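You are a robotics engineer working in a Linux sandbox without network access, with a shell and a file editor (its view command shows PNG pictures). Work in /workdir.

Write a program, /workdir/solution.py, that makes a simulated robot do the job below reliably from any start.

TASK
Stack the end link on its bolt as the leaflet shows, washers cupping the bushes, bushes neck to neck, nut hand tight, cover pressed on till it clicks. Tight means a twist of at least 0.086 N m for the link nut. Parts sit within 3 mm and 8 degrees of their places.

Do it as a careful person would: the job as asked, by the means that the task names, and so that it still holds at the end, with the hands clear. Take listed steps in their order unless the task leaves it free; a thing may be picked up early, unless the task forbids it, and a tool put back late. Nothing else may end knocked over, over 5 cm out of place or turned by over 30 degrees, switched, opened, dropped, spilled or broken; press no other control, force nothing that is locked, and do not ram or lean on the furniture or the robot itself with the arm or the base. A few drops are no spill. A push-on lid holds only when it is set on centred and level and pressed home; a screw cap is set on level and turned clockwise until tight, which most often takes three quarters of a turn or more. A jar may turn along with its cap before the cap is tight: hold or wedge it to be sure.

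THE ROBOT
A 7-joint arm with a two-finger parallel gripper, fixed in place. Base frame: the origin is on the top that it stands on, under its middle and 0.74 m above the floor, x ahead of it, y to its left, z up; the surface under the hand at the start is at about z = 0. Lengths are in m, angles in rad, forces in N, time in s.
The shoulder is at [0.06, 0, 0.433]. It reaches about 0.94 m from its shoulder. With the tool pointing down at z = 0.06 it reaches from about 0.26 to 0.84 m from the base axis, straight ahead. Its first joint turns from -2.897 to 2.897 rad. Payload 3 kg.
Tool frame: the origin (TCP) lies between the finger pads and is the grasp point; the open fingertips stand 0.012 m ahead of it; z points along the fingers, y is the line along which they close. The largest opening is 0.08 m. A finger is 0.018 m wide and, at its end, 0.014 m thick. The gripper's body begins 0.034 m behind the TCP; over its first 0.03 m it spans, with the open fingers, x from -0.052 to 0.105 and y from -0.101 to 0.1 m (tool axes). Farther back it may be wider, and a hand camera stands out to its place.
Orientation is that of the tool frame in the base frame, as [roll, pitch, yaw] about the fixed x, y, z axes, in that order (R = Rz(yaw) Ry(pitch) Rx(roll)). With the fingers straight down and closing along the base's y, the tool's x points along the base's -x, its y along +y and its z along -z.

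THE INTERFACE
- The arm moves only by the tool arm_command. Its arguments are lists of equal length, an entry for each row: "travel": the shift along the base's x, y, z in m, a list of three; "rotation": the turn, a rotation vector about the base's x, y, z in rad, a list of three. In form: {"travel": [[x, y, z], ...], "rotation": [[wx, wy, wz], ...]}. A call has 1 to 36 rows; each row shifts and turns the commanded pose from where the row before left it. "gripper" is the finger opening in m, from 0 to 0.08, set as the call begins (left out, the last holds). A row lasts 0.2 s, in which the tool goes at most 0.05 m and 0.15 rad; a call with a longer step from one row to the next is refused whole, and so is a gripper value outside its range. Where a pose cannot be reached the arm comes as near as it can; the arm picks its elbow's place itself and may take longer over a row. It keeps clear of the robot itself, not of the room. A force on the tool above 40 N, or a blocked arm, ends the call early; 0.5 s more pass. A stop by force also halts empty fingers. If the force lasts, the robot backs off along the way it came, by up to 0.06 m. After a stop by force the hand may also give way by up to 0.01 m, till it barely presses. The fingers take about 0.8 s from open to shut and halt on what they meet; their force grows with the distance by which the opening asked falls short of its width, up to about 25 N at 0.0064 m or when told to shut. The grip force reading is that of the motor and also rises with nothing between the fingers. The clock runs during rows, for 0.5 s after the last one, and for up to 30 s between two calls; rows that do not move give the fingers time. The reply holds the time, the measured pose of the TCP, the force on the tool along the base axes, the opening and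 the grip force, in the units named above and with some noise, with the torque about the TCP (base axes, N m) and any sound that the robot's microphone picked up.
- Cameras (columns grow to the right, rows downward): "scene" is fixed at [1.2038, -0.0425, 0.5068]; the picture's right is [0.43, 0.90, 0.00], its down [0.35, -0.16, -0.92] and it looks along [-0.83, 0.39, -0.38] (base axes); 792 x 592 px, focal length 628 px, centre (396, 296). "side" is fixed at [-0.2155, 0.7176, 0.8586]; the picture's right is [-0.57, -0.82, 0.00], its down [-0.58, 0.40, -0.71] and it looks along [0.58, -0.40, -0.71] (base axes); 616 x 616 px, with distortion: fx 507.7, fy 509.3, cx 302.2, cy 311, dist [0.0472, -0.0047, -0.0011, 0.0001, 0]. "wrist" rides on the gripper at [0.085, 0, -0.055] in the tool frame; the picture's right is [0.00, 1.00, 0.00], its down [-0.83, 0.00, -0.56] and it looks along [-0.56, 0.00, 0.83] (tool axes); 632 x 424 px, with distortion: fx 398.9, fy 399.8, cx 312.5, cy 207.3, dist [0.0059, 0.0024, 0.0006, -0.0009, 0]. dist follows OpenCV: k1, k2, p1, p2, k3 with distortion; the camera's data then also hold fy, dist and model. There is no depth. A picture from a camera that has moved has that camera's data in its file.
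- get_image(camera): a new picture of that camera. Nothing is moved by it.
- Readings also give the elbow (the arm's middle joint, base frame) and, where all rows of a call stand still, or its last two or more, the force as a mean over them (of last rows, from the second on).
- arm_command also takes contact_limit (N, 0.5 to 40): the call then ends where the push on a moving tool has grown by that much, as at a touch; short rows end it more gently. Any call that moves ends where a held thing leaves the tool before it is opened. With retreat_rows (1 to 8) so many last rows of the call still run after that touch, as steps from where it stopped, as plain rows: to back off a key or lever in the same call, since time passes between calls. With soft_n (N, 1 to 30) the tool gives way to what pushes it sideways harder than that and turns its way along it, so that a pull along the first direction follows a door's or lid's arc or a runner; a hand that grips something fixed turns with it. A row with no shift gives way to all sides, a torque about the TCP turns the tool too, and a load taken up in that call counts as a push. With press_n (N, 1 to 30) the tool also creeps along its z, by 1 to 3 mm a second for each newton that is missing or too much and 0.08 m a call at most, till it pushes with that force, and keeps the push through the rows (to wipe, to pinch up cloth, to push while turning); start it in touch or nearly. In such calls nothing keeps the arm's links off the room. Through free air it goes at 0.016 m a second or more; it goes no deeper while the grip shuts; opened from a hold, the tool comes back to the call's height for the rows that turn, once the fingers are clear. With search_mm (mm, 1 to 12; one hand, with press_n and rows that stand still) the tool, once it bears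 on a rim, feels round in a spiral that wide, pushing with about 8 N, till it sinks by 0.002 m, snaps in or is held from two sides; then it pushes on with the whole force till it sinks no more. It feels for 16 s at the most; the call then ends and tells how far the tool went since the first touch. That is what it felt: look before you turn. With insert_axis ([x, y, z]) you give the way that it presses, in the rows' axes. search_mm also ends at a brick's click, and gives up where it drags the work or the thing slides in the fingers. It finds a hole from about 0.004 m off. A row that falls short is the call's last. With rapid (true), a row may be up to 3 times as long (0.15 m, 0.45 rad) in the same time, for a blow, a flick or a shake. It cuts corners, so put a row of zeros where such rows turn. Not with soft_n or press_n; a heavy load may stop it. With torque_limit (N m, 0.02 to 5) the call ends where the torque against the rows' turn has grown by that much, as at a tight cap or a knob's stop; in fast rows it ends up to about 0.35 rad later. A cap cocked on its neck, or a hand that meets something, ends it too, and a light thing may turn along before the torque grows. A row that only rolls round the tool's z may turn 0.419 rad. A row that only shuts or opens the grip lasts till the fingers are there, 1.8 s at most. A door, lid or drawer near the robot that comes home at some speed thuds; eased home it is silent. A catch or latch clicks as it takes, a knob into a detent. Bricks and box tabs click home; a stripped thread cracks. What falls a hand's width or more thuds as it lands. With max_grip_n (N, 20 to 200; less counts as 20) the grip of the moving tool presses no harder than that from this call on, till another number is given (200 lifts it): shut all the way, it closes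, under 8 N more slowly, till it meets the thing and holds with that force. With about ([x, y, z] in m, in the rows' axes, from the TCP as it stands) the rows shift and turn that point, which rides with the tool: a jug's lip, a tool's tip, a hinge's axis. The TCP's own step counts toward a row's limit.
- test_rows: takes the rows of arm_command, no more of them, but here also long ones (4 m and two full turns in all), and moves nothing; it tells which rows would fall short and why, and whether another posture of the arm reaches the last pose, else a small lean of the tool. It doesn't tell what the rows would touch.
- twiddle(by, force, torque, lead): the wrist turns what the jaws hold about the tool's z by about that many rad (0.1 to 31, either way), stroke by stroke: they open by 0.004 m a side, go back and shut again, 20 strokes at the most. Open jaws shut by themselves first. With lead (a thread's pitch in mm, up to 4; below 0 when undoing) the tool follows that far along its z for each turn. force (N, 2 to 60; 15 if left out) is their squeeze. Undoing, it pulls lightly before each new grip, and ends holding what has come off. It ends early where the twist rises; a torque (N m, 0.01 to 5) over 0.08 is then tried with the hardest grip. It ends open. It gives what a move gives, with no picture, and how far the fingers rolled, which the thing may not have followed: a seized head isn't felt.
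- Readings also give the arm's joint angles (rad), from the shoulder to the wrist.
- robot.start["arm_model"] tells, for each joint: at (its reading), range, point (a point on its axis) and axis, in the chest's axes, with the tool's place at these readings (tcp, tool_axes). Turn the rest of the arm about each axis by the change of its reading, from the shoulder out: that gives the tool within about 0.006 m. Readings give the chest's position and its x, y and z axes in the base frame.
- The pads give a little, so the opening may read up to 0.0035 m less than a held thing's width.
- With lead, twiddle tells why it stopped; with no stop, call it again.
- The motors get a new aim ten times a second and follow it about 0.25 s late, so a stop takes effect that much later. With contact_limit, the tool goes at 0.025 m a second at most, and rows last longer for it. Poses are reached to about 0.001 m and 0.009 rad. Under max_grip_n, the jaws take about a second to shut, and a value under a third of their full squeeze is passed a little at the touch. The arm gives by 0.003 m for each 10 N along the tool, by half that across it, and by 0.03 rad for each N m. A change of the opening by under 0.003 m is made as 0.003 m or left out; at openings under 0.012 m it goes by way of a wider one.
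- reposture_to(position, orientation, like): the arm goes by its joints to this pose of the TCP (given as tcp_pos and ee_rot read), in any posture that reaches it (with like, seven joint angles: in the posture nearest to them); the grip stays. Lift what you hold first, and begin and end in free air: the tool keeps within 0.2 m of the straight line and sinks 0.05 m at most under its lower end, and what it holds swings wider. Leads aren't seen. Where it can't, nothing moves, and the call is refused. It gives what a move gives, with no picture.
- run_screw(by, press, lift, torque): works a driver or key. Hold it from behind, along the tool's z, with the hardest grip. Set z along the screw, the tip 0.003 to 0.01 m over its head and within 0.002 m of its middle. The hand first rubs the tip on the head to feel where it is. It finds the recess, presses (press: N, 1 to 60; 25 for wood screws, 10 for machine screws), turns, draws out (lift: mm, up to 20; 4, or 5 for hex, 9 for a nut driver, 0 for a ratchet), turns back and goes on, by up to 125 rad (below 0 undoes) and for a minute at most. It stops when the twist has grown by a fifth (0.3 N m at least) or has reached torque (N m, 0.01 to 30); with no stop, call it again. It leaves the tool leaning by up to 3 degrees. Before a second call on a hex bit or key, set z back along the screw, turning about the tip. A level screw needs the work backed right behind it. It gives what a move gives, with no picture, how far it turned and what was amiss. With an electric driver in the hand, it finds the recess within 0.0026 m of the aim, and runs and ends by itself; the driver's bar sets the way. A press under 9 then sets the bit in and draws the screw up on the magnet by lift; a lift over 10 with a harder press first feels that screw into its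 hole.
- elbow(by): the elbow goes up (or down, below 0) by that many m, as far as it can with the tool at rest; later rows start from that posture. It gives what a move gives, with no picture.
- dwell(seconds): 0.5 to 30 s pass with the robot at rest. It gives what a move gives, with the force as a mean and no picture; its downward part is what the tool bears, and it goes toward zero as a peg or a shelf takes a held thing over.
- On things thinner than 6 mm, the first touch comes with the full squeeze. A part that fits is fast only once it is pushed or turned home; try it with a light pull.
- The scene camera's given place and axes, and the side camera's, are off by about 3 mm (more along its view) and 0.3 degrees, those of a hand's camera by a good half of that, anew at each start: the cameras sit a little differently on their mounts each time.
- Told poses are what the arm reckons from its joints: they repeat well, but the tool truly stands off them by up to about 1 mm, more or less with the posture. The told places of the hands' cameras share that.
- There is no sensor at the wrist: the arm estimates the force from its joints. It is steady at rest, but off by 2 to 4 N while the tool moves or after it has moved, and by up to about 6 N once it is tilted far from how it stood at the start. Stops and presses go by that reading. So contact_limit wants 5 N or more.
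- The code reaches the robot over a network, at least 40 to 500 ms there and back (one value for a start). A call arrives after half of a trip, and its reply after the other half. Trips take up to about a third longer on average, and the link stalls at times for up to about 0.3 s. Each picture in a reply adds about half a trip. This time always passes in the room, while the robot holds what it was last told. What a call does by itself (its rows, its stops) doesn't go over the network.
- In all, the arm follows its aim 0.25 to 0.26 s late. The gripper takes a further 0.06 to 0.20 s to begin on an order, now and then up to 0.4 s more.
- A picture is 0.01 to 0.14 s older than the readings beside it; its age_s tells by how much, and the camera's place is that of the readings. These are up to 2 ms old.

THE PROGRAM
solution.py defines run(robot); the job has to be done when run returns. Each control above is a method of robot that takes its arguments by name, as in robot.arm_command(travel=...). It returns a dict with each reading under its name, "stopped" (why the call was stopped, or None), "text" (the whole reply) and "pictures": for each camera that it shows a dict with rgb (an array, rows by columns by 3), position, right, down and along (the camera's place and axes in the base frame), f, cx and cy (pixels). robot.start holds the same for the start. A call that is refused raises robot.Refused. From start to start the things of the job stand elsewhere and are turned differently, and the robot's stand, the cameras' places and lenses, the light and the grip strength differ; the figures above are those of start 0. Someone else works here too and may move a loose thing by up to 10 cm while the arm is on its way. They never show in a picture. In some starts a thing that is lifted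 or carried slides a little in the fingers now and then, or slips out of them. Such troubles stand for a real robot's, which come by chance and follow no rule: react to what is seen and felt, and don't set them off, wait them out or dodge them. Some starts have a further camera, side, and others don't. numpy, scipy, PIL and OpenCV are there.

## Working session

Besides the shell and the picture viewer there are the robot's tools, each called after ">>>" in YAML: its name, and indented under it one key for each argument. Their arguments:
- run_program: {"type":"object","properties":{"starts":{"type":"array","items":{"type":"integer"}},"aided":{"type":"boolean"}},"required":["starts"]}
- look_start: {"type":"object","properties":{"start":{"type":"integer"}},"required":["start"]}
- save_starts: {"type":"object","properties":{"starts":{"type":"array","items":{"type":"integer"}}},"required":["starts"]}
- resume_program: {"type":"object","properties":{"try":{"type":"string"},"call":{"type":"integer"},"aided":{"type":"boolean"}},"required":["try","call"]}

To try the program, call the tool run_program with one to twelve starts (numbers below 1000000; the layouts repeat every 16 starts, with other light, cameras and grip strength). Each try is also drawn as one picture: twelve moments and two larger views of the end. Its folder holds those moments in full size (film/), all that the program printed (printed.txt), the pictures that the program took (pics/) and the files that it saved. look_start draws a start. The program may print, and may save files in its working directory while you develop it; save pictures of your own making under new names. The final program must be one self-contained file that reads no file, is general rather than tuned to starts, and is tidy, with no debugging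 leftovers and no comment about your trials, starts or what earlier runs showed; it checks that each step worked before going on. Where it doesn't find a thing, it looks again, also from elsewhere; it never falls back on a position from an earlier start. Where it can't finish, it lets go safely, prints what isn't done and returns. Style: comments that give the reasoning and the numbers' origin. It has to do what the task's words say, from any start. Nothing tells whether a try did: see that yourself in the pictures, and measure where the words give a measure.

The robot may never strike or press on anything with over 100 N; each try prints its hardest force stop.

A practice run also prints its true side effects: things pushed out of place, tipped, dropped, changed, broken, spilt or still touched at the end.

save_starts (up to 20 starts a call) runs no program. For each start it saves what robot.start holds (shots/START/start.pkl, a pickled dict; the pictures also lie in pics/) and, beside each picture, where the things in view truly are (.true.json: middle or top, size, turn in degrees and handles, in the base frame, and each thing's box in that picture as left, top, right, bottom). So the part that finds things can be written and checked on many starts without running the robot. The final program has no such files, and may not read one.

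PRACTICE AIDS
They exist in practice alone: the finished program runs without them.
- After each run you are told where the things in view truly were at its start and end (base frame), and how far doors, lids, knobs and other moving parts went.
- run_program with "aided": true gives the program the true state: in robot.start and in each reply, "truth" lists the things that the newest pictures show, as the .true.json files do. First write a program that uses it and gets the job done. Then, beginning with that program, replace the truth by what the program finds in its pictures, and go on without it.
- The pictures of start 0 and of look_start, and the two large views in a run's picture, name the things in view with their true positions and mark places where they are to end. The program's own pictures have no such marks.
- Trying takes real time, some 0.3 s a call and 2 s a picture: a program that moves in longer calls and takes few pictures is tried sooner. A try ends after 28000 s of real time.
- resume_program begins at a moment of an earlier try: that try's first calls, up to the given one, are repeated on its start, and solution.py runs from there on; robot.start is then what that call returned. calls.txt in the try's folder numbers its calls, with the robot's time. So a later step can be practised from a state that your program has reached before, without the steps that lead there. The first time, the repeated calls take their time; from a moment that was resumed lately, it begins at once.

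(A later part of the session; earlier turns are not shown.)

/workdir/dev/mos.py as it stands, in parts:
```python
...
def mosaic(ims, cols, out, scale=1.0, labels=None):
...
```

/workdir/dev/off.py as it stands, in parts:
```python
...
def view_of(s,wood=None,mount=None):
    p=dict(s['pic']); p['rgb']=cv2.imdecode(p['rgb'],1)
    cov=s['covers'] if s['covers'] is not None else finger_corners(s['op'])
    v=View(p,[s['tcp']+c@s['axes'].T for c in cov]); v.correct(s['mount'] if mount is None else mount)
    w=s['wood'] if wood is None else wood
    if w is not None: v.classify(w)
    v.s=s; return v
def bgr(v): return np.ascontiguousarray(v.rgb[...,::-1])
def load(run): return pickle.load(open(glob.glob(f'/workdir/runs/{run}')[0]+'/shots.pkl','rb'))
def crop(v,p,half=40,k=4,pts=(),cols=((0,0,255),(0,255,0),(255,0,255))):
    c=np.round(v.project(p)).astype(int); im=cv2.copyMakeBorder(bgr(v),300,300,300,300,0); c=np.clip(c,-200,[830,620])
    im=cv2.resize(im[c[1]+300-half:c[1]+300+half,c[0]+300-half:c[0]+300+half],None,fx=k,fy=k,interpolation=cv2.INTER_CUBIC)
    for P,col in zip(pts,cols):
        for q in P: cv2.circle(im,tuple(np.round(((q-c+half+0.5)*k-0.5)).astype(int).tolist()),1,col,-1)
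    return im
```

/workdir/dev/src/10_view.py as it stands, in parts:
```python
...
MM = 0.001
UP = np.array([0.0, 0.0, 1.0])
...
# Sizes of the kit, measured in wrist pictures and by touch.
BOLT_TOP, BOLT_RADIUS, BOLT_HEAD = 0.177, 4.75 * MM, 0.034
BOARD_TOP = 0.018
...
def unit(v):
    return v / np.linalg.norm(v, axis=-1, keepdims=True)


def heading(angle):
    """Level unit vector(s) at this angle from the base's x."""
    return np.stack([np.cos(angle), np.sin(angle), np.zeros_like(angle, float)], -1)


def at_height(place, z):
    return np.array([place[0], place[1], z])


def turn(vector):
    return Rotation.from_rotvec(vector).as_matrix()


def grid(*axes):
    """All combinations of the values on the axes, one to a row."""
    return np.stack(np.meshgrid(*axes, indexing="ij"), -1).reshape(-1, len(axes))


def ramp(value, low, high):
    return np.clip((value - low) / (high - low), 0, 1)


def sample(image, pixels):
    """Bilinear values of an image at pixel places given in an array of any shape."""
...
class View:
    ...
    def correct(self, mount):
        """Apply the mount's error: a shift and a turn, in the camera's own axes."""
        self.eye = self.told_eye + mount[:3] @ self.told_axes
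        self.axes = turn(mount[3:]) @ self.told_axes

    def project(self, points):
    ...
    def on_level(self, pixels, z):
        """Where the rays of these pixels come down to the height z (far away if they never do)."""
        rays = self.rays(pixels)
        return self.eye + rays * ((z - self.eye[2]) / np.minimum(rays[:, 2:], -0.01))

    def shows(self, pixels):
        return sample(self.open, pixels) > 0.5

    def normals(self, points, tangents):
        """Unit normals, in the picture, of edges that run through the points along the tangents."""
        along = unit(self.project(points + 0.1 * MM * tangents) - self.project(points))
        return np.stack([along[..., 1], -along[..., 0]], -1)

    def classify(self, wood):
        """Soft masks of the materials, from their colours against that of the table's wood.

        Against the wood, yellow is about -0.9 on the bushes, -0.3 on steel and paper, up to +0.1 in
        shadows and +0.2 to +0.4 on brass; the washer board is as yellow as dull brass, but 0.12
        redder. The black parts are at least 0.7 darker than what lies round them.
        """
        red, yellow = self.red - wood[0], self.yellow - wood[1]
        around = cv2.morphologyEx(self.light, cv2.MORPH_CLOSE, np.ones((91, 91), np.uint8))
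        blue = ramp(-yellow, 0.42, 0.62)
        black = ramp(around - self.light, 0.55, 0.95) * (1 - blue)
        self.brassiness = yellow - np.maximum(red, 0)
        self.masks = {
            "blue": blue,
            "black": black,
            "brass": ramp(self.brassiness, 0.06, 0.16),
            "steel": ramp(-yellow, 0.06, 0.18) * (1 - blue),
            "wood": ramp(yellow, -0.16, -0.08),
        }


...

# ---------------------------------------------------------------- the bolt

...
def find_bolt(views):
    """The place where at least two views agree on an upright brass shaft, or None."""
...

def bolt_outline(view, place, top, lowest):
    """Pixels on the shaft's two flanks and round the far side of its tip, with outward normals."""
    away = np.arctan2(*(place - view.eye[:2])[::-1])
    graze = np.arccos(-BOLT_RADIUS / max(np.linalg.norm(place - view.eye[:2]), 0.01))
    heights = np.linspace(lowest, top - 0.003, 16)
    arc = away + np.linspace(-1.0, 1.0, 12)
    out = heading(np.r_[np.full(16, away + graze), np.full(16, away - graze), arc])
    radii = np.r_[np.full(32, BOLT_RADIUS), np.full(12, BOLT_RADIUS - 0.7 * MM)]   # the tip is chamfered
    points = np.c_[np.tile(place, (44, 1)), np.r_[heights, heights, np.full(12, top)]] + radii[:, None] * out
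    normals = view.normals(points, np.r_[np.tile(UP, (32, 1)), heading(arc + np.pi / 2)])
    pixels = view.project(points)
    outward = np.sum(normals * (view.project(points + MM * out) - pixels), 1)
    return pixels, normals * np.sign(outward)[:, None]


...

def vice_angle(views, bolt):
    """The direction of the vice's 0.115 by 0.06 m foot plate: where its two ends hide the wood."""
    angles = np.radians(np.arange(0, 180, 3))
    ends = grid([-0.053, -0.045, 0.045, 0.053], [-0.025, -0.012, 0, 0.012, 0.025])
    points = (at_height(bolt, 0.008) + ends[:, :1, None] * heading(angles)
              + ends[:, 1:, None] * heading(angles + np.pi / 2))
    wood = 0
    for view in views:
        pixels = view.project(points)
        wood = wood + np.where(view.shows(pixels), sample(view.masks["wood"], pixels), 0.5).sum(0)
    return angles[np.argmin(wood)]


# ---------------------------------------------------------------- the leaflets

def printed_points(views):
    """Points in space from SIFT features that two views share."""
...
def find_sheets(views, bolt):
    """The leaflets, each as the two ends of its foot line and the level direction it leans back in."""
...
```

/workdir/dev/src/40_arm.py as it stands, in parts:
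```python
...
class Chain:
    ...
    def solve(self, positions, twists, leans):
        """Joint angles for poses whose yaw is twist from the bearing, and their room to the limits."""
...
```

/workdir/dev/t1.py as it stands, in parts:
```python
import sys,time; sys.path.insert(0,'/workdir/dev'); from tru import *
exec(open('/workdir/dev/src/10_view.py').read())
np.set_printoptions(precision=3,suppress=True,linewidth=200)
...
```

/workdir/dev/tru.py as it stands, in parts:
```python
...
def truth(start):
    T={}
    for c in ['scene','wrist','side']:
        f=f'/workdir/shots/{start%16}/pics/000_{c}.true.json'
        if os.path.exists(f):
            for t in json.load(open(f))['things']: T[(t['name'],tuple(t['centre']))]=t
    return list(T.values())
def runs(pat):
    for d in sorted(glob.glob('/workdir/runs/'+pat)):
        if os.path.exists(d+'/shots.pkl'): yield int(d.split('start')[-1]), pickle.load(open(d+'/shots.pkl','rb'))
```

View /workdir/dev/m.png

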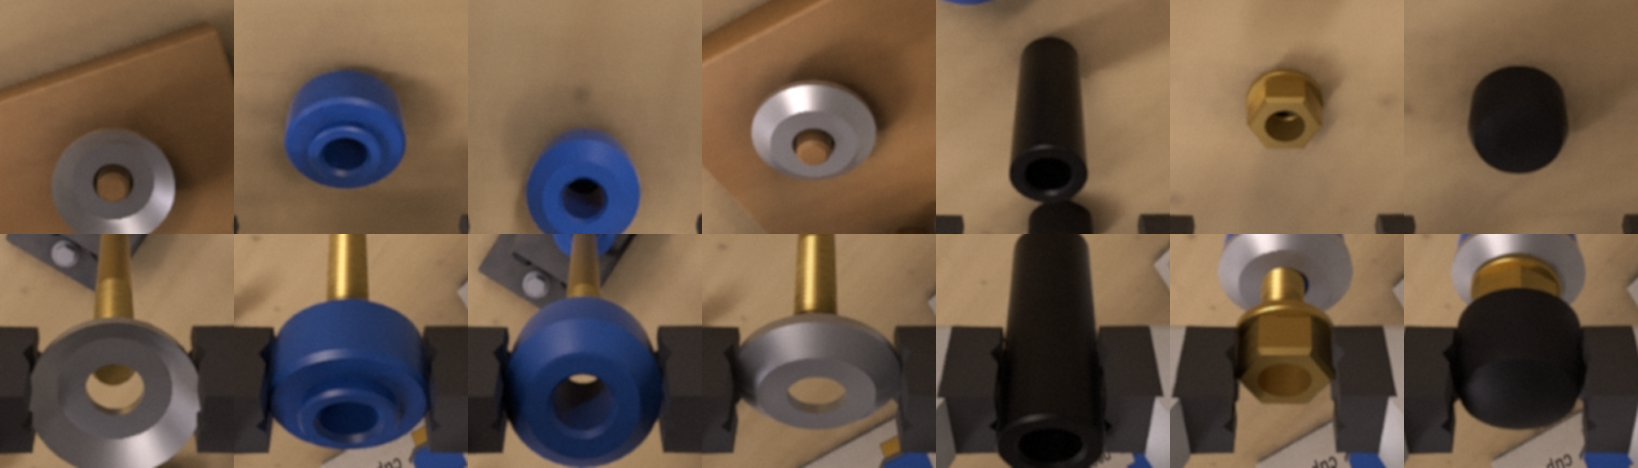

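```bash
cd /workdir; python3 - <<'E'
p='dev/src/10_view.py'; s=open(p).read()
i=s.index('# ---------------------------------------------------------------- the bolt'); j=s.index('# ---------------------------------------------------------------- the leaflets')
bolt=s[i:j]; sheets=s[j:]
a=bolt.index('def bolt_outline'); b=bolt.index('def vice_angle')
bolt=bolt[:a]+bolt[b:]
head=s[:i]
a=head.index('    def normals'); b=head.index('    def classify')
head=head[:a]+head[b:]
open(p,'w').write(head.rstrip()+'\n')
open('dev/src/30_find.py','w').write('\n\n'+bolt+sheets)
E
cat > dev/src/20_fit.py <<'E'


# ---------------------------------------------------------------- shapes and their fit to pictures

def circle(radius, z, count=48):
    """Points round the z axis; radius and z in mm."""
    return MM * (radius * heading(np.arange(count) * 2 * np.pi / count) + z * UP)


class Shape:
    """A convex part about its own z axis, with its origin at its foot.

    profile lists the circles (radius, z) whose hull it is. rings are the creases seen inside its
    outline, as (radius, z, side): side is 1 if only the near half shows, -1 the far half, 0 all.
    """

    def __init__(self, name, material, profile, rings=(), lowest=-1.0):
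        self.name, self.material, self.rings, self.lowest = name, material, rings, lowest
        self.corners = np.concatenate([circle(*entry) for entry in profile])
        self.height, self.radius = self.corners[:, 2].max(), self.corners[:, 0].max()

    def outline(self, view, position, axes, count=60):
        """Points spread evenly along the outline that the view has of it, and its direction there."""
        pixels = view.project(position + self.corners @ axes.T)
        loop = cv2.convexHull(pixels.astype(np.float32), returnPoints=False)[:, 0]
        loop = np.r_[loop, loop[0]]
        length = np.r_[0, np.cumsum(np.linalg.norm(np.diff(pixels[loop], axis=0), axis=1) + 1e-6)]
        marks = np.interp(np.arange(count) * length[-1] / count, length, np.arange(len(loop)))
        first, second = self.corners[loop[marks.astype(int)]], self.corners[loop[marks.astype(int) + 1]]
        points = first + (marks % 1)[:, None] * (second - first)
        keep = points[:, 2] > self.lowest
        return points[keep], unit(second - first + 1e-9)[keep]

    def creases(self, view, position, axes):
        toward = unit(((view.eye - position) @ axes) * [1, 1, 0])
        points = [np.zeros((0, 3))]
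        for radius, z, side in self.rings:
            ring = circle(radius, z, 24)
            points.append(ring[side * (ring @ toward) >= 0.3 * radius * MM * abs(side)])
        points = np.concatenate(points)
        return points, unit(np.cross(UP, points))


class Edges:
    """A shape's edge points, each with the likeliest edge of the picture within reach pixels."""

    def __init__(self, view, shape, position, axes, reach, creases=True):
        points, tangents = shape.outline(view, position, axes)
        count = len(points)
        if creases:
            points, tangents = np.concatenate([(points, tangents), shape.creases(view, position, axes)], 1)
        self.view, self.points, self.outer = view, points, np.arange(len(points)) < count
        pixels = view.project(position + points @ axes.T)
        along = unit(view.project(position + (points + 0.1 * MM * tangents) @ axes.T) - pixels + 1e-9)
        self.normals = np.c_[along[:, 1], -along[:, 0]]   # outward, as the hull runs anticlockwise

        offsets = np.arange(-reach - 2.5, reach + 2.51, 0.5)
        lines = pixels[:, None] + offsets[:, None] * self.normals[:, None]
        colour, mask = sample(view.smooth, lines), sample(view.masks[shape.material], lines)
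        step = np.linalg.norm(colour[:, 6:-2] - colour[:, 2:-6], axis=2)    # change over 2 px
        leaves = np.clip(mask[:, :-8] - mask[:, 8:], 0, 1)                  # the material ends here
        worth = np.sqrt(step) * np.where(self.outer[:, None], 0.3 + leaves, 1) * np.exp(-0.5 * (offsets[4:-4] / reach) ** 2)
        before, middle, after = step[:, :-2], step[:, 1:-1], step[:, 2:]
        worth = worth[:, 1:-1] * ((middle >= before) & (middle > after))
        peak = np.arange(len(points)), np.argmax(worth, 1)
        fine = 0.25 * (after - before)[peak] / np.maximum((2 * middle - before - after)[peak], 1e-6)
        self.found = pixels + self.normals * (offsets[5:-5][peak[1]] + np.clip(fine, -0.5, 0.5))[:, None]
        self.seen = view.shows(pixels)
        # The grain makes steps of up to about 3 grey levels.
        self.strength = self.seen * (worth[peak] > 0) * ramp(middle[peak], 2, 12)

    def errors(self, position, axes, bias):
        """In pixels; bias is how much wider than life the outline shows."""
        return np.sum((self.view.project(position + self.points @ axes.T) - self.found) * self.normals, 1) + bias * self.outer


class Fit:
    """The pose of a shape that suits the edges in some views best.

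    spread holds how far the guess may be off: three shifts and three turns, along the columns of
    frame. With mount_spread the error of the camera's mount is fitted too. score is the share of
    the shape's edges that the pictures bear out, crease_score that of its creases alone.
    """

    def __init__(self, views, shape, position, spread, axes=np.eye(3), frame=np.eye(3),
                 reaches=(10, 5, 3, 2), mount_spread=None):
        sigma = np.r_[spread, 0.3, np.zeros(6) if mount_spread is None else mount_spread]
        free = np.eye(13)[sigma > 0]
        self.shape = shape

        def take(x):
            x = x * sigma
            self.position, self.axes = position + frame @ x[:3], turn(frame @ x[3:6]) @ axes
            self.bias, self.mount = x[6], x[7:]
            if mount_spread is not None:
                for view in views:
                    view.correct(self.mount)

        def errors(x):
            take(x)
            return np.concatenate([e.errors(self.position, self.axes, self.bias) for e in edges])

        x = np.zeros(13)
        for reach in reaches:
            take(x)
            # Creases lie close together, so they are matched only once the outline sits.
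            edges = [Edges(view, shape, self.position, self.axes, reach, creases=reach <= 3) for view in views]
            strength = np.concatenate([e.strength for e in edges])
            slopes = (np.array([errors(x + 1e-3 * d) for d in free]) - errors(x)) / 1e-3
            for _ in range(4):
                # Neighbouring points err together, so each counts as if it were 1.2 px uncertain.
                misfit = errors(x)
                weighted = slopes * strength / (1 + (misfit / (0.3 * reach)) ** 2) / 1.2 ** 2
                x -= np.linalg.solve(weighted @ slopes.T + np.eye(len(free)), weighted @ misfit + free @ x) @ free
        borne_out = strength * np.exp(-0.5 * (errors(x) / 0.6) ** 2)
        seen, outer = np.concatenate([(e.seen, e.outer) for e in edges], 1)
        self.score = borne_out.sum() / max(seen.sum(), 30)
        self.crease_score = borne_out[~outer].sum() / max(seen[~outer].sum(), 10)


def bolt_shape(lowest):
    """The shaft above a height: plain below, threaded above, with a chamfered tip."""
    return Shape("bolt", "brass", [(4.4, 34), (4.75, 125), (4.75, 175.8), (3.5, 177)], lowest=lowest)


CUP_UP = Shape("washer, cup up", "steel", [(10.7, 0), (15.9, 4.4), (15.9, 5.4)], [(10.7, 2, -1), (5.3, 2, 1)])
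CUP_DOWN = Shape("washer, cup down", "steel", [(15.9, 0), (15.9, 1), (10.7, 5.4)], [(10.7, 5.4, 1), (5.3, 5.4, 1)])
NECK_UP = Shape("bush, neck up", "blue", [(10.4, 0), (14.7, 4), (14.7, 15.6), (9.3, 19)],
                [(9.4, 16, 1), (9.1, 18.8, 1), (5.5, 18.6, 0)])
NECK_DOWN = Shape("bush, neck down", "blue", [(9.3, 0), (14.7, 3.4), (14.7, 14.8), (10.4, 19)],
                  [(14.7, 14.8, 1), (10.4, 19, 1), (5.5, 18.6, 0)])
SPACER = Shape("spacer", "black", [(9.5, 0), (9.5, 50)], [(5.5, 50, 0)])
NUT = Shape("nut", "brass", [(10.2, 0), (10.2, 2), (10.6, 3, 6), (10.6, 10, 6), (9, 11)], [(4.9, 11, 0)])
COVER = Shape("cover", "black", [(12.3, 0), (12.3, 11.5), (10.8, 14.4), (6, 16.4), (1, 17)])
E
cat > dev/t2.py <<'E'
exec(open('/workdir/dev/off.py').read())
for st,S in runs('010_*'):
    V=[view_of(s,S[-1]['wood']) for s in S]; b=find_bolt(V[:14]); t=time.time()
    f=Fit(V[7:18],bolt_shape(0.05),at_height(b,0),[.005,.005,0,0,0,0],mount_spread=[.002]*3+[.0035]*3,reaches=(14,8,5,3,2)); t=time.time()-t
    b2,m=f.position,f.mount
    print(st,b2[:2].round(4)*1000,'d',((b2[:2]-b)*1000).round(1),'m',(m*1000).round(1),'s',round(f.score,2),round(f.bias,2),round(t,1),end=' | ')
    out=[]
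    for v in V[14:]: v.correct(m)
    for k in (18,20,22):
        g=Fit(V[k:k+2],bolt_shape(0.12),b2,[.001,.001,.001,0,0,0],reaches=(4,2)); out.append(str((1000*(g.position-b2)).round(1)))
    g=Fit(V[14:18],bolt_shape(0.12),b2,[.001,.001,.001,0,0,0],reaches=(4,2)); out.append(str((1000*(g.position-b2)).round(1)))
    print(' '.join(out))
E
python3 dev/t2.py
```

```text
32 [449.3 289.4] d [ 1.7 -1. ] m [-0.4 -0.3  2.5  2.2 -1.7 -1.1] s 0.7 0.12 0.1 | [0.6 0.3 0.1] [-0.8 -0.4 -0.2] [0.  0.1 0.4] [-0.1 -0.   0.1]
34 [453.9  43. ] d [1.4 1.4] m [-0.7 -0.7  1.8 -0.2 -0.5 -0.6] s 0.7 0.17 0.1 | [ 0.6  0.1 -0.1] [-0.5 -0.1 -0.2] [ 0.1 -0.1  0.4] [0.  0.  0.1]
35 [ 499.1 -260.2] d [-0.4 -0.4] m [ 1.4 -0.2  2.1  1.8 -1.1 -0.4] s 0.72 0.14 0.1 | [ 0.7 -0.3 -0.3] [-0.7  0.6 -0.4] [ 0.4 -0.2  0.4] [-0.1  0.1  0. ]
36 [559.2 147.7] d [ 1.2 -0.4] m [ 1.1  0.   1.3 -0.5  0.9  1. ] s 0.64 -0.01 0.1 | [ 0.4  0.4 -0.4] [-0.7 -0.4  0. ] [-0.1  0.2  0.3] [-0.   0.1 -0. ]
37 [500.2 240.5] d [ 0.7 -0.3] m [ 0.8 -0.3  0.2 -0.5 -2.3 -1.4] s 0.68 0.12 0.1 | [0.3 0.  0.1] [-0.3 -0.1  0.1] [0.1 0.  0.2] [-0.  0. -0.]
39 [451.2  42. ] d [ 1.4 -1.5] m [1.  1.4 1.6 2.1 1.6 1.6] s 0.66 0.09 0.1 | [0.1 0.1 0.2] [-0.5  0.1 -0. ] [-0.2  0.2  0.5] [-0.   0.   0.1]
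40 [ 399.7 -288.7] d [0.2 1.2] m [ 0.2 -1.6  0.5 -1.6  0.   0. ] s 0.72 0.13 0.1 | [ 0.5 -0.8 -0.1] [-0.2  0.8  0.1] [0.3 0.1 0.6] [ 0.  0. -0.]
41 [498.3 239.9] d [-0.4 -1.9] m [-0.3 -2.4  3.8 -0.6 -3.8 -2.7] s 0.73 0.1 0.1 | [0.5 0.4 0.1] [-0.6 -0.5  0. ] [-0.1  0.3  0.3] [ 0. -0.  0.]
42 [500.6 238.4] d [-1.   1.3] m [ 0.4 -0.5  2.   0.1  0.9  0.7] s 0.75 0.13 0.1 | [0.7 0.6 0.2] [-0.7 -0.6 -0.2] [0.3 0.  0.6] [0.  0.  0.1]
43 [522.5 113.7] d [-0.  -0.2] m [ 0.6  0.1  3.2  1.  -2.  -1.2] s 0.7 0.11 0.1 | [0.6 0.5 0.2] [-0.9 -0.1 -0.2] [0.  0.1 0.5] [ 0. -0.  0.]
45 [351.1 290.6] d [ 2.3 -0.8] m [0.6 1.6 2.9 1.7 0.8 0.6] s 0.68 0.17 0.1 | [ 0.6  0.2 -0.1] [-0.2 -0.5 -0. ] [ 0.4 -0.   0.4] [ 0. -0. -0.]
47 [290.9 448.3] d [-0.2 -1.7] m [ 0.5  0.1  2.7  1.8 -0.7 -0.4] s 0.72 0.21 0.1 | [0.2 0.6 0.1] [-0.2 -0.7  0.1] [-0.1 -0.   0.3] [-0.   0.1  0. ]
```

```bash
cd /workdir; cat > dev/t2.py <<'E'
exec(open('/workdir/dev/off.py').read())
M=[]
for st,S in runs('010_*'):
    V=[view_of(s,S[-1]['wood']) for s in S]; b=find_bolt(V[:14]); t=time.time()
    f=Fit(V[7:],bolt_shape(0.05),at_height(b,0),[.005,.005,.003,0,0,0],mount_spread=[.002]*3+[.0035]*3,reaches=(14,8,5,3,2)); t=time.time()-t
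    b2,m=f.position,f.mount; M.append(np.r_[b2[2],m])
    print(st,b2.round(4)*1000,'m',(m*1000).round(1),'s',round(f.score,2),round(f.bias,2),round(t,1),end=' | ')
    out=[]
    for k in (18,20,22):
        g=Fit(V[k:k+2],bolt_shape(0.12),b2,[.001,.001,.001,0,0,0],reaches=(4,2)); out.append(str((1000*(g.position-b2)).round(1)))
    g=Fit(V[14:18],bolt_shape(0.12),b2,[.001,.001,.001,0,0,0],reaches=(4,2)); out.append(str((1000*(g.position-b2)).round(1)))
    print(' '.join(out))
print(np.mean(M,0)*1000,np.std(M,0)*1000)
E
python3 dev/t2.py
```

```text
32 [449.2 289.4   2. ] m [-0.3  0.9  1.3  1.7 -0.8 -3.1] s 0.69 0.12 0.1 | [-0.  -0.   0.3] [-0.1 -0.1 -0. ] [-0.2 -0.   0.2] [-0.1 -0.1  0.1]
34 [453.9  42.9   1.8] m [-0.7  0.5  0.8 -1.5 -0.  -0.5] s 0.72 0.16 0.1 | [0. 0. 0.] [ 0.  -0.1 -0.1] [-0.1 -0.   0.2] [0.  0.1 0.1]
35 [ 499.1 -260.1    2.5] m [ 1.4  1.5  0.4  0.1 -0.5 -0.5] s 0.7 0.13 0.1 | [-0.   0.1 -0.1] [-0.   0.  -0.2] [0.  0.  0.2] [-0.1  0.   0. ]
36 [559.1 147.7   1.7] m [ 0.6  1.2  0.3 -1.6 -1.9  5.2] s 0.67 0.07 0.1 | [-0.1 -0.  -0.2] [-0.1 -0.   0.3] [-0.2 -0.1  0.1] [0.  0.1 0.1]
37 [500.2 240.5   0.8] m [ 0.9  0.1 -0.4 -0.4 -1.9 -3. ] s 0.68 0.11 0.1 | [ 0.1 -0.   0.1] [-0.  -0.   0.1] [-0.  -0.   0.1] [-0.   0.  -0.1]
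39 [451.1  42.    0.9] m [0.7 1.9 1.1 2.1 0.5 2.4] s 0.66 0.12 0.1 | [-0.1  0.   0.3] [-0.1  0.1  0. ] [-0.2  0.   0.4] [ 0. -0.  0.]
40 [ 399.7 -288.7    2. ] m [ 0.3 -0.5 -1.  -1.4  1.3 -3.4] s 0.69 0.13 0.1 | [-0.  -0.1  0.1] [0.1 0.1 0.2] [-0.1  0.2  0.2] [ 0.   0.  -0.1]
41 [498.2 240.    1.9] m [-0.6 -1.4  2.5 -0.2 -5.  -1.2] s 0.7 0.1 0.1 | [-0.1 -0.   0.2] [-0.  -0.1  0.1] [-0.3  0.   0.1] [ 0.  -0.  -0.1]
42 [500.6 238.4   2.4] m [0.4 0.8 0.2 0.4 0.1 2.3] s 0.73 0.17 0.1 | [-0.1  0.1  0.4] [ 0.1 -0.1 -0. ] [-0.1 -0.1  0.2] [-0.   0.1  0.1]
43 [522.4 113.8   2. ] m [ 0.4  1.1  1.9  1.2 -3.2  1.3] s 0.69 0.15 0.1 | [-0.1  0.1  0.3] [-0.2  0.1 -0.1] [-0.2 -0.1  0.3] [ 0.1 -0.1 -0. ]
45 [351.2 290.5   1.5] m [ 0.8  2.6  1.8  1.   2.2 -1.2] s 0.67 0.19 0.1 | [ 0.1 -0.1  0. ] [ 0.1 -0.1  0.1] [-0.  -0.1  0.2] [-0.   0.1 -0. ]
47 [290.8 448.3   1.7] m [ 0.4  1.1  1.7  1.8 -1.6  1.1] s 0.74 0.23 0.1 | [-0.   0.   0.2] [-0.1 -0.1  0.2] [-0.2 -0.3  0.2] [-0.   0.1 -0. ]
[ 1.775  0.377  0.828  0.891  0.279 -0.9   -0.043] [0.485 0.594 1.015 0.999 1.271 1.893 2.489]
```

```bash
cd /workdir; cat > dev/t2.py <<'E'
exec(open('/workdir/dev/off.py').read())
D=[]
for st,S in runs('010_*'):
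    V=[view_of(s,S[-1]['wood']) for s in S]; b=find_bolt(V[:14])
    for v in V: v.masks={'brass':v.masks['brass']}; v.light=v.red=v.yellow=v.brassiness=None
    D.append((V[7:],b))
for r,h,ring in ((3.5,1.2,0),(3.5,2,0),(3.4,2,1),(3.4,1.5,1),(3.2,1.5,1),(3.2,2,1),(3.6,2,1),(3.4,3,1)):
    M=[]; sh=Shape("bolt", "brass", [(4.4, 34), (4.75, 125), (4.75, 177-h), (r, 177)],[(r,177,1)]*ring, lowest=0.05)
    for V,b in D:
        f=Fit(V,sh,at_height(b,0),[.005,.005,.003,0,0,0],mount_spread=[.002]*3+[.0035]*3,reaches=(14,8,5,3,2,2)); m=f.mount
        M.append(np.r_[f.position[2]*1000,(-.83*m[1]-.56*m[2])*1000,m[0]*1000,(-.56*m[1]+.83*m[2])*1000,m[3:]*1000,f.score,f.crease_score,f.bias])
    print(r,h,ring,np.mean(M,0).round(2),np.std(M,0).round(2))
ims=[]
for V,b in D[:4]:
    f=Fit(V,sh,at_height(b,0),[.005,.005,.003,0,0,0],mount_spread=[.002]*3+[.0035]*3,reaches=(14,8,5,3,2,2))
    for k in (8,12,16): ims.append(crop(V[k],f.position+[0,0,.174],20,8))
mosaic(ims,4,'dev/m.png')
E
python3 dev/t2.py
```

```text
3.5 1.2 0 [ 1.76 -1.18  0.37  0.28  0.3  -0.93  0.01  0.69  0.    0.14] [0.5  1.07 0.59 0.94 1.28 1.84 2.45 0.02 0.   0.04]
3.5 2 0 [ 1.96 -0.97  0.37  0.33  0.31 -0.94 -0.02  0.7   0.    0.17] [0.44 1.1  0.59 0.94 1.24 1.86 2.44 0.02 0.   0.04]
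3.4 2 1 [ 2.16 -1.32  0.37  0.27 -0.56 -0.91 -0.03  0.66  0.49  0.18] [0.4  1.14 0.59 0.97 1.42 1.87 2.51 0.02 0.08 0.04]
3.4 1.5 1 [ 2.01 -1.18  0.38  0.26  0.24 -0.88 -0.02  0.66  0.51  0.15] [0.43 1.14 0.59 0.98 1.38 1.9  2.5  0.02 0.08 0.04]
3.2 1.5 1 [ 2.12 -1.53  0.38  0.22 -0.66 -0.89 -0.05  0.66  0.48  0.16] [0.42 1.11 0.59 0.96 1.34 1.89 2.48 0.02 0.08 0.04]
3.2 2 1 [ 2.4  -1.68  0.37  0.23 -1.32 -0.92 -0.05  0.64  0.42  0.18] [0.35 1.12 0.59 0.94 1.34 1.85 2.52 0.02 0.08 0.04]
3.6 2 1 [ 1.76 -0.77  0.37  0.34  0.75 -0.92 -0.01  0.66  0.51  0.18] [0.42 1.13 0.6  0.97 1.4  1.92 2.5  0.02 0.09 0.04]
3.4 3 1 [ 2.01 -1.35  0.37  0.31 -1.7  -0.94 -0.04  0.63  0.44  0.24] [0.34 1.14 0.6  0.94 1.26 1.88 2.57 0.02 0.08 0.04]
```

View /workdir/dev/m.png

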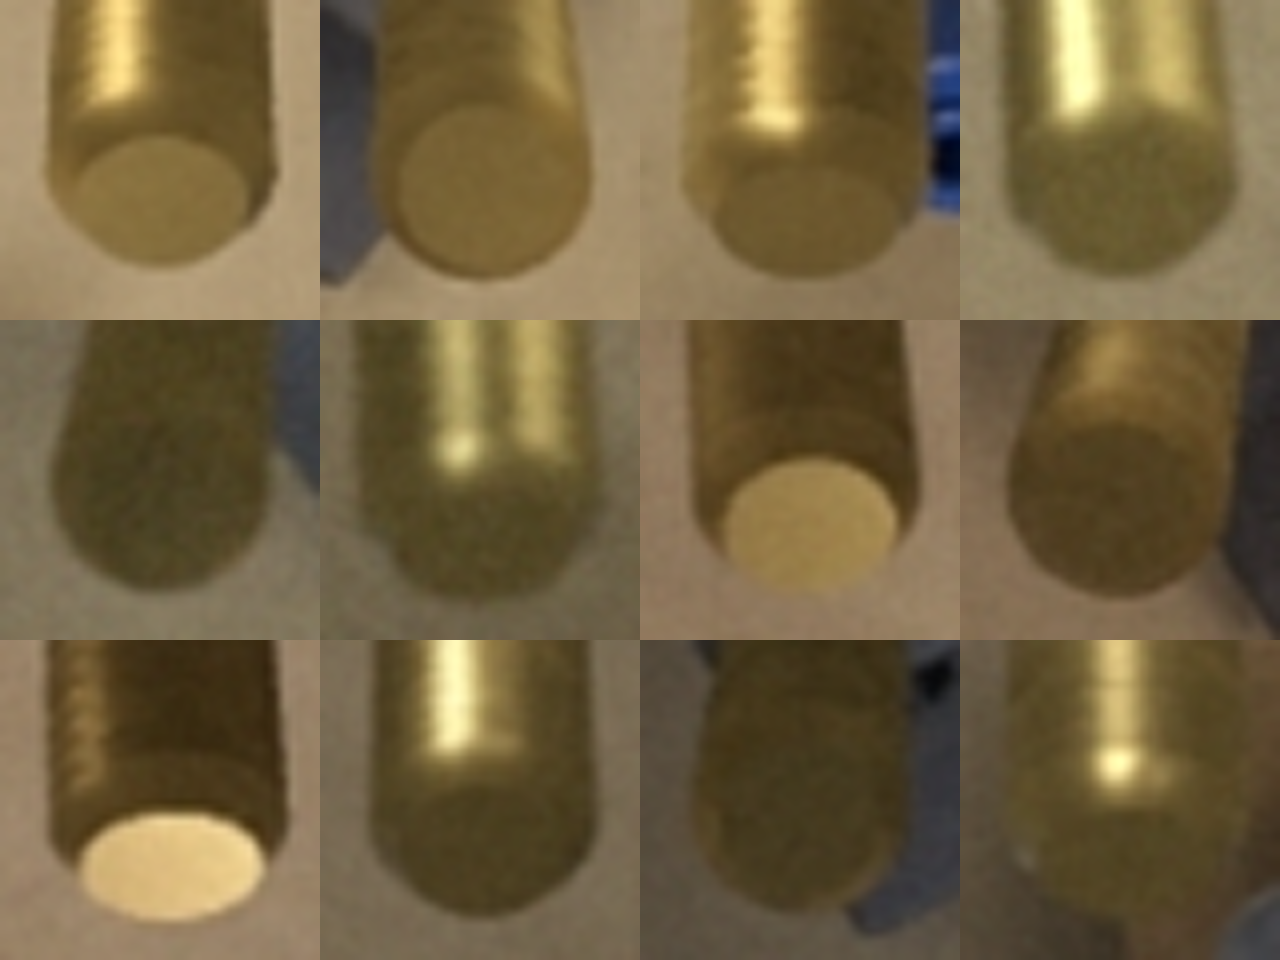

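```bash
cd /workdir; python3 - <<'E'
p='dev/src/20_fit.py'; s=open(p).read()
s=s.replace('''plain below, threaded above, with a chamfered tip."""''','''plain below, threaded above, with a thinner tip."""''')
s=s.replace("(4.75, 175.8), (3.5, 177)]","(4.75, 176), (3.75, 178.5)]")
open(p,'w').write(s)
p='dev/src/10_view.py'; s=open(p).read()
s=s.replace("BOLT_HEAD = 0.177,","BOLT_HEAD = 0.1785,")
open(p,'w').write(s)
E
cat > dev/src/35_parts.py <<'E'


# ---------------------------------------------------------------- the loose parts

def blob_score(view, shape, position, axes=np.eye(3)):
    """How well the shape's material fills its outline and ends there, with wood round it (0 to 1).

    None if the view doesn't show the place.
    """
    rim = view.project(position + shape.outline(view, position, axes, 24)[0] @ axes.T)
    middle = rim.mean(0)
    if view.shows(rim).mean() < 0.9:
        return None
    out, mask = unit(rim - middle), view.masks[shape.material]
    size = np.linalg.norm(rim - middle, axis=1).min()
    inside = sample(mask, [rim - 0.2 * size * out, rim - 0.45 * size * out]).mean()
    outside = sample(mask, rim + 0.35 * size * out).mean()
    wood = sample(view.masks["wood"], rim + 0.7 * size * out).mean()
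    return max(inside - outside, 0) * ramp(wood, 0.15, 0.5)


def blob_places(view, shape, foot):
    """Where the shape could stand at this height, for each patch of its material of about its size."""
    mask = cv2.morphologyEx((view.masks[shape.material] > 0.5).astype(np.uint8), cv2.MORPH_CLOSE, np.ones((3, 3)))
    _, _, stats, centres = cv2.connectedComponentsWithStats(mask)
    if len(centres) < 2:
        return []
    places = view.on_level(centres[1:], foot + shape.height / 2)
    area = np.pi * (shape.radius * view.matrix[0, 0] / np.linalg.norm(places - view.eye, axis=1)) ** 2
    share = stats[1:, cv2.CC_STAT_AREA] / area
    return [at_height(place, foot) for place in places[(share > 0.25) & (share < 5) & (area > 80)]]


class Part:
    def __init__(self, shape, position, score):
        self.shape, self.position, self.score = shape, position, score


def find_parts(views, bolt):
    """All that looks like a part within 0.5 m of the bolt, the likeliest first."""
    found = []
    for shape, foot in ((CUP_UP, 0.0285), (NECK_UP, 0), (SPACER, 0), (NUT, 0), (COVER, 0)):
        seeds = [(blob_score(view, shape, place) or 0, place) for view in views for place in blob_places(view, shape, foot)
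                 if 0.03 < np.linalg.norm(place[:2] - bolt[:2]) < 0.5]
        done = []
        for score, place in sorted(seeds, key=lambda seed: -seed[0]):
            if score < 0.25 or any(np.linalg.norm(place - other) < 0.012 for other in done):
                continue
            showing = [view for view in views if (blob_score(view, shape, place) or 0) > 0.1]
            place = Fit(showing, shape, place, [0.004, 0.004, 0, 0, 0, 0], reaches=(5, 4)).position
            done.append(place)
            # Other things hide a part in some views, so the worse half of them is left out.
            scores = sorted((s for s in (blob_score(view, shape, place) for view in views) if s is not None), reverse=True)
            found.append(Part(shape, place, np.mean((scores + [0])[:max(len(scores) // 2, min(len(views), 2))])))
    parts = []
    for part in sorted(found, key=lambda part: -part.score):
        if part.score > 0.2 and all(np.linalg.norm(part.position[:2] - other.position[:2]) > 0.018 for other in parts):
            parts.append(part)
    return parts


def find_board(views, bolt):
    """The middle and the direction of the washer board: the reddest 0.17 by 0.12 m patch of wood."""
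    cells = np.arange(-0.5, 0.5, 0.005)
    points = at_height(bolt, BOARD_TOP) + grid(cells, cells, [0])
    total, count = 0, 0.5
    for view in views:
        pixels = view.project(points)
        shown = view.shows(pixels)
        total, count = total + shown * sample(view.masks["board"], pixels), count + shown
    red = np.float32(total / count).reshape(len(cells), -1)
    near, angles = grid(*[np.arange(-25, 26) * 0.005] * 2, [0]), np.radians(np.arange(0, 180, 4))
    sums = []
    for angle in angles:
        beyond = np.maximum(np.abs(near @ heading(angle)) - 0.085, np.abs(near @ heading(angle + np.pi / 2)) - 0.06)
        kernel = np.where(beyond < 0, 1.0, -1.0 * (beyond < 0.02))
        sums.append(cv2.filter2D(red, -1, kernel.reshape(51, 51), borderType=cv2.BORDER_CONSTANT).ravel())
    best_angle, best_cell = np.unravel_index(np.argmax(sums), np.shape(sums))
    return points[best_cell], angles[best_angle]
E
python3 - <<'E'
p='/workdir/dev/src/10_view.py'; s=open(p).read()
s=s.replace('''            "wood": ramp(yellow, -0.16, -0.08),
''','''            "wood": ramp(yellow, -0.16, -0.08),
            "board": ramp(red, 0.05, 0.1) * ramp(yellow, 0, 0.06),
''')
open(p,'w').write(s)
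E
cat >> dev/off.py <<'E'
LEAF={0:[(.343,.54,-1),(.734,.586,-12)],2:[(.738,-.106,-135),(.425,-.338,-130)],3:[(.387,.029,0),(.737,.054,1)],4:[(.847,.012,-131),(.558,-.286,-131)],5:[(.329,.51,1),(.815,.428,2)],7:[(.74,-.102,-137),(.467,-.376,-140)],8:[(.483,-.588,180),(.077,-.574,143)],9:[(.39,.491,-1),(.833,.497,10)],10:[(.323,.507,-5),(.814,.507,-26)],11:[(.778,.083,-126),(.494,-.28,-157)],13:[(.187,.6,2),(.63,.603,2)]}
E
cat > dev/t4.py <<'E'
exec(open('/workdir/dev/off.py').read())
for st,S in runs('010_*'):
    V=[view_of(s,S[-1]['wood']) for s in S]; b=find_bolt(V[:14])
    f=Fit(V[7:],bolt_shape(0.05),at_height(b,0),[.005,.005,.001,0,0,0],mount_spread=[.002]*3+[.0035]*3,reaches=(14,8,5,3,2))
    b=f.position
    for v in V: v.correct(f.mount)
    t=time.time(); P=find_parts(V[:14],b); t=time.time()-t; T=[x for x in truth(st) if x['name'] not in('leaflet','washer board','side view leaflet')]
    o=[]; used=set()
    for p in P:
        k=p.shape.name.split(',')[0]; c=[(np.hypot(*(p.position[:2]-x['centre'][:2])),i) for i,x in enumerate(T) if k in x['name'] and (k!='nut' or 'link' in x['name'])]
        d,i=min(c) if c else (9,-1)
        if d<0.008: used.add(i)
        o.append('%s%.2f'%(k[0],p.score)+('' if d<0.003 else '(%.0f)'%(d*1000) if d<0.008 else '!'+str(p.position[:2])*bool(T)))
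    print(st,round(t,1),' '.join(o),'MISSED',[x['name'] for i,x in enumerate(T) if i not in used])
    t=time.time(); c,a=find_board(V[:14],b); print('    board',c[:2],np.degrees(a).round(),round(time.time()-t,1),end=' sheets ')
    t=time.time()
    for A,B,back in find_sheets(V[:14],b[:2]): print(((A+B)/2+back*0.0965)[:2],'w',np.linalg.norm(A-B).round(2),(np.degrees(np.arctan2(back[1],back[0]))-90).round(),end=' ')
    print(LEAF.get(st%16),round(time.time()-t,1))
E
python3 dev/t4.py
```

```text
32 0.7 w1.00 w1.00 b1.00 w1.00 b1.00 w1.00 b0.99 n0.98 b0.96 s0.93 c0.90 w0.46![0.697 0.366] w0.36![0.687 0.312] c0.36![0.058 0.198] c0.28![0.095 0.172] c0.24![0.117 0.174] MISSED []
    board [0.264 0.269] 168.0 0.1 sheets [0.343 0.546] w 0.46 -1.0 [0.738 0.588] w 0.2 -11.0 [(0.343, 0.54, -1), (0.734, 0.586, -12)] 1.2
34 0.7 b1.00 b1.00 b1.00 w1.00 b1.00 n0.99 w0.97(7) w0.94 c0.94 w0.92(6) s0.89 w0.46![ 0.273 -0.143] n0.31![0.12  0.043] n0.29![ 0.125 -0.044] c0.26![ 0.559 -0.241] MISSED []
    board [0.519 0.318] 52.0 0.1 sheets [ 0.739 -0.109] w 0.45 -134.0 [ 0.433 -0.346] w 0.2 -130.0 [(0.738, -0.106, -135), (0.425, -0.338, -130)] 1.0
35 0.5 w1.00 w1.00 b1.00 b1.00 w1.00(3) w1.00(4) b1.00 b0.95 n0.94(4) s0.93 c0.87 w0.35![ 0.513 -0.315] s0.33![ 0.255 -0.359] MISSED []
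    board [ 0.219 -0.37 ] 164.0 0.1 sheets [0.383 0.034] w 0.44 0.0 [(0.387, 0.029, 0), (0.737, 0.054, 1)] 0.8
36 0.8 b1.00 b1.00 b1.00 b1.00 w1.00 w0.99 c0.99 n0.98 w0.91(8) w0.88![0.83  0.264] s0.82 c0.59![ 0.188 -0.08 ] c0.52![ 0.56  -0.178] n0.38![ 0.123 -0.043] c0.37![0.739 0.248] n0.32![0.129 0.034] s0.22![0.715 0.234] n0.22![0.118 0.061] n0.21![0.168 0.016] n0.21![ 0.683 -0.275] MISSED ['cup washer']
    board [0.774 0.278] 20.0 0.1 sheets [0.845 0.003] w 0.43 -131.0 [ 0.573 -0.275] w 0.17 -130.0 [(0.847, 0.012, -131), (0.558, -0.286, -131)] 0.9
37 0.6 w1.00 b1.00 b1.00 w1.00 b1.00 n1.00 w0.99(5) b0.99 w0.97(5) s0.92 c0.92 w0.45![0.781 0.175] c0.22![0.276 0.373] MISSED []
    board [0.275 0.306] 152.0 0.1 sheets [0.33  0.517] w 0.45 0.0 [0.816 0.429] w 0.19 1.0 [(0.329, 0.51, 1), (0.815, 0.428, 2)] 1.3
39 0.6 w1.00 b1.00 b1.00 w1.00 b0.98 b0.97 w0.97(5) w0.91(8) s0.77 n0.74(4) c0.72 c0.49![ 0.192 -0.065] n0.24![0.472 0.019] c0.23![0.114 0.173] c0.22![0.067 0.242] MISSED []
    board [0.601 0.227] 40.0 0.1 sheets [ 0.741 -0.104] w 0.45 -136.0 [(0.74, -0.102, -137), (0.467, -0.376, -140)] 0.6
40 0.5 w1.00 b1.00 b1.00 w1.00 b0.99 n0.98 b0.97 s0.96 c0.94 w0.94(5) w0.91(7) MISSED []
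    board [ 0.685 -0.264] 156.0 0.1 sheets [ 0.48  -0.589] w 0.46 -180.0 [ 0.074 -0.574] w 0.2 -214.0 [(0.483, -0.588, 180), (0.077, -0.574, 143)] 0.8
41 0.6 b1.00 w1.00(4) w1.00 b1.00 b1.00 w1.00 w1.00 b0.98 n0.95(4) c0.90 s0.81 c0.52![0.825 0.144] w0.42![0.677 0.214] c0.39![0.271 0.341] MISSED []
    board [0.278 0.28 ] 16.0 0.1 sheets [0.387 0.494] w 0.45 -1.0 [0.802 0.491] w 0.13 10.0 [(0.39, 0.491, -1), (0.833, 0.497, 10)] 1.0
42 0.5 w1.00 b1.00 b1.00 b1.00 w1.00 b0.98 n0.97(3) w0.97(5) w0.92(7) c0.90(3) s0.88 c0.49![0.451 0.218] w0.44![0.813 0.27 ] c0.25![0.305 0.141] c0.25![0.315 0.191] n0.23![0.509 0.29 ] MISSED []
    board [0.291 0.163] 164.0 0.1 sheets [0.338 0.509] w 0.42 -4.0 [(0.323, 0.507, -5), (0.814, 0.507, -26)] 0.7
43 0.6 w1.00 b1.00 w1.00 b1.00 b1.00 b0.99 n0.97 w0.94(7) c0.92 s0.90 w0.89(7) w0.46![ 0.263 -0.124] MISSED []
    board [0.677 0.319] 12.0 0.1 sheets [0.774 0.071] w 0.42 -126.0 [ 0.493 -0.286] w 0.2 -155.0 [(0.778, 0.083, -126), (0.494, -0.28, -157)] 1.0
45 0.7 b1.00 b1.00 w1.00 b1.00 b1.00 w1.00 n0.97 w0.92(7) w0.89![0.079 0.381] c0.88 s0.86 s0.31![0.648 0.36 ] s0.29![0.102 0.353] n0.27![0.293 0.268] c0.26![0.067 0.198] c0.26![0.086 0.175] MISSED ['cup washer']
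    board [0.106 0.335] 156.0 0.1 sheets [0.208 0.609] w 0.41 0.0 [0.634 0.608] w 0.2 3.0 [(0.187, 0.6, 2), (0.63, 0.603, 2)] 0.8
47 0.5 w1.00! w1.00! b1.00! b1.00! b1.00! b1.00! w0.99! n0.99! w0.96! s0.95! c0.94! w0.55! n0.23! c0.21! MISSED []
    board [0.246 0.643] 88.0 0.1 sheets [0.594 0.561] w 0.34 -83.0 [0.584 0.219] w 0.15 -88.0 None 0.7
```

```bash
cd /workdir; cat > dev/t5.py <<'E'
exec(open('/workdir/dev/off.py').read())
ims=[]
for st in (35,39,42):
    S=load(f'010_start{st}'); V=[view_of(s,S[-1]['wood']) for s in S[:14]]
    x,y,a=LEAF[st%16][1]; c=np.array([x,y,0.05])-0.07*heading(np.radians(a+90.0))
    pts=printed_points(V); near=pts[np.linalg.norm(pts[:,:2]-[x,y],axis=1)<0.13]; print(st,len(pts),len(near),np.percentile(near[:,2],[5,50,95]) if len(near) else '')
    W=[v for v in V if v.shows(v.project(c[None]))[0]]; print(len(W))
    for v in W[-4:]+[W[0]]*(4-len(W)):
        im=bgr(v)
        for q in v.project(near): cv2.circle(im,tuple(q.astype(int).tolist()),2,(0,0,255),-1)
        ims.append(im)
mosaic(ims,4,'dev/m.png',0.6)
E
python3 dev/t5.py
```

```text
35 1177 33 [0.003 0.019 0.052]
2
39 933 77 [0.002 0.028 0.047]
3
42 898 82 [0.008 0.032 0.059]
2
```

View /workdir/dev/m.png

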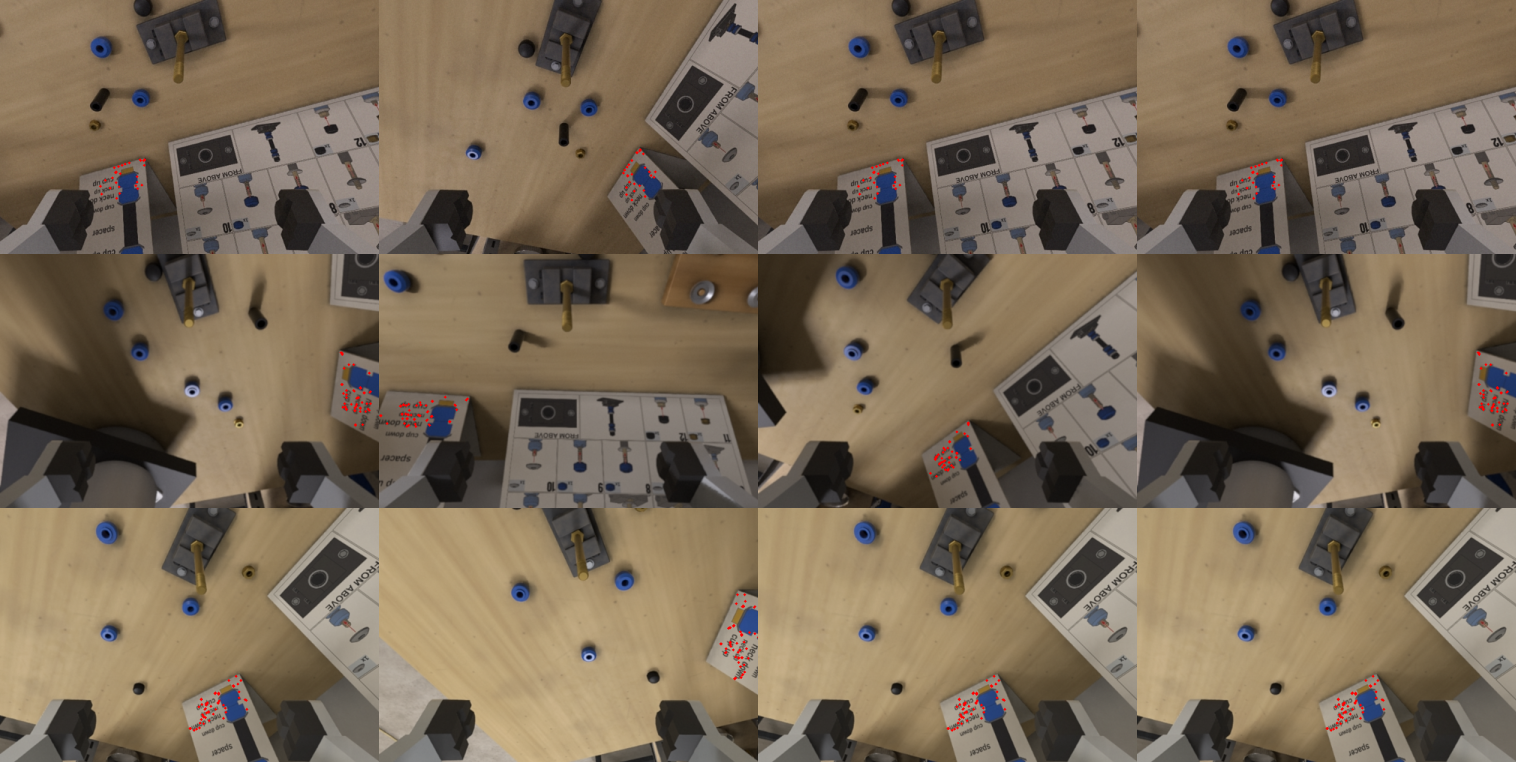

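```bash
cd /workdir; cat > dev/t6.py <<'E'
exec(open('/workdir/dev/off.py').read())
for st,S in runs('010_*'):
    if not truth(st): continue
    V=[view_of(s,S[-1]['wood']) for s in S]; b=find_bolt(V[:14])
    f=Fit(V[7:],bolt_shape(0.05),at_height(b,0),[.005,.005,.001,0,0,0],mount_spread=[.002]*3+[.0035]*3,reaches=(14,8,5,3,2))
    for v in V: v.correct(f.mount)
    o=[]
    for x in sorted(truth(st),key=lambda x:(x['name'],x.get('tilt',0))):
        if x['name']=='cup washer': pair=((CUP_UP,.030),(CUP_DOWN,.0268))
        elif x['name']=='link bush': pair=((NECK_UP,0),(NECK_DOWN,0))
        else: continue
        c=x['centre']; W=[v for v in V if (blob_score(v,pair[0][0],at_height(c,pair[0][1])) or 0)>0.6]
        F=[Fit(W,sh,at_height(c,z),[.003,.003,.001,0,0,0],reaches=(4,3,2)) for sh,z in pair]; k=int(x['tilt']>90)
        o.append('%s%s %+.2f/%+.2f z%.1f'%(x['name'][-4],'ud'[k],F[0].score-F[1].score,F[0].crease_score-F[1].crease_score,F[k].position[2]*1000))
    print(st,round(f.position[2]*1000,1),' | '.join(o))
E
python3 dev/t6.py
```

```text
32 0.1 su +0.09/+0.33 z28.5 | su +0.11/+0.44 z28.8 | sd -0.14/-0.27 z26.0 | sd -0.14/-0.57 z26.3 | bu +0.02/+0.05 z-1.4 | bu +0.04/+0.08 z-1.6 | bd -0.08/-0.15 z-1.9 | bd -0.07/-0.17 z-1.5Traceback (most recent call last):
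  File "/workdir/dev/t6.py", line 13, in <module>
    F=[Fit(W,sh,at_height(c,z),[.003,.003,.001,0,0,0],reaches=(4,3,2)) for sh,z in pair]; k=int(x['tilt']>90)
       ~~~^^^^^^^^^^^^^^^^^^^^^^^^^^^^^^^^^^^^^^^^^^^^^^^^^^^^^^^^^^^^
  File "/workdir/dev/src/20_fit.py", line 108, in __init__
    strength = np.concatenate([e.strength for e in edges])
ValueError: need at least one array to concatenate
```

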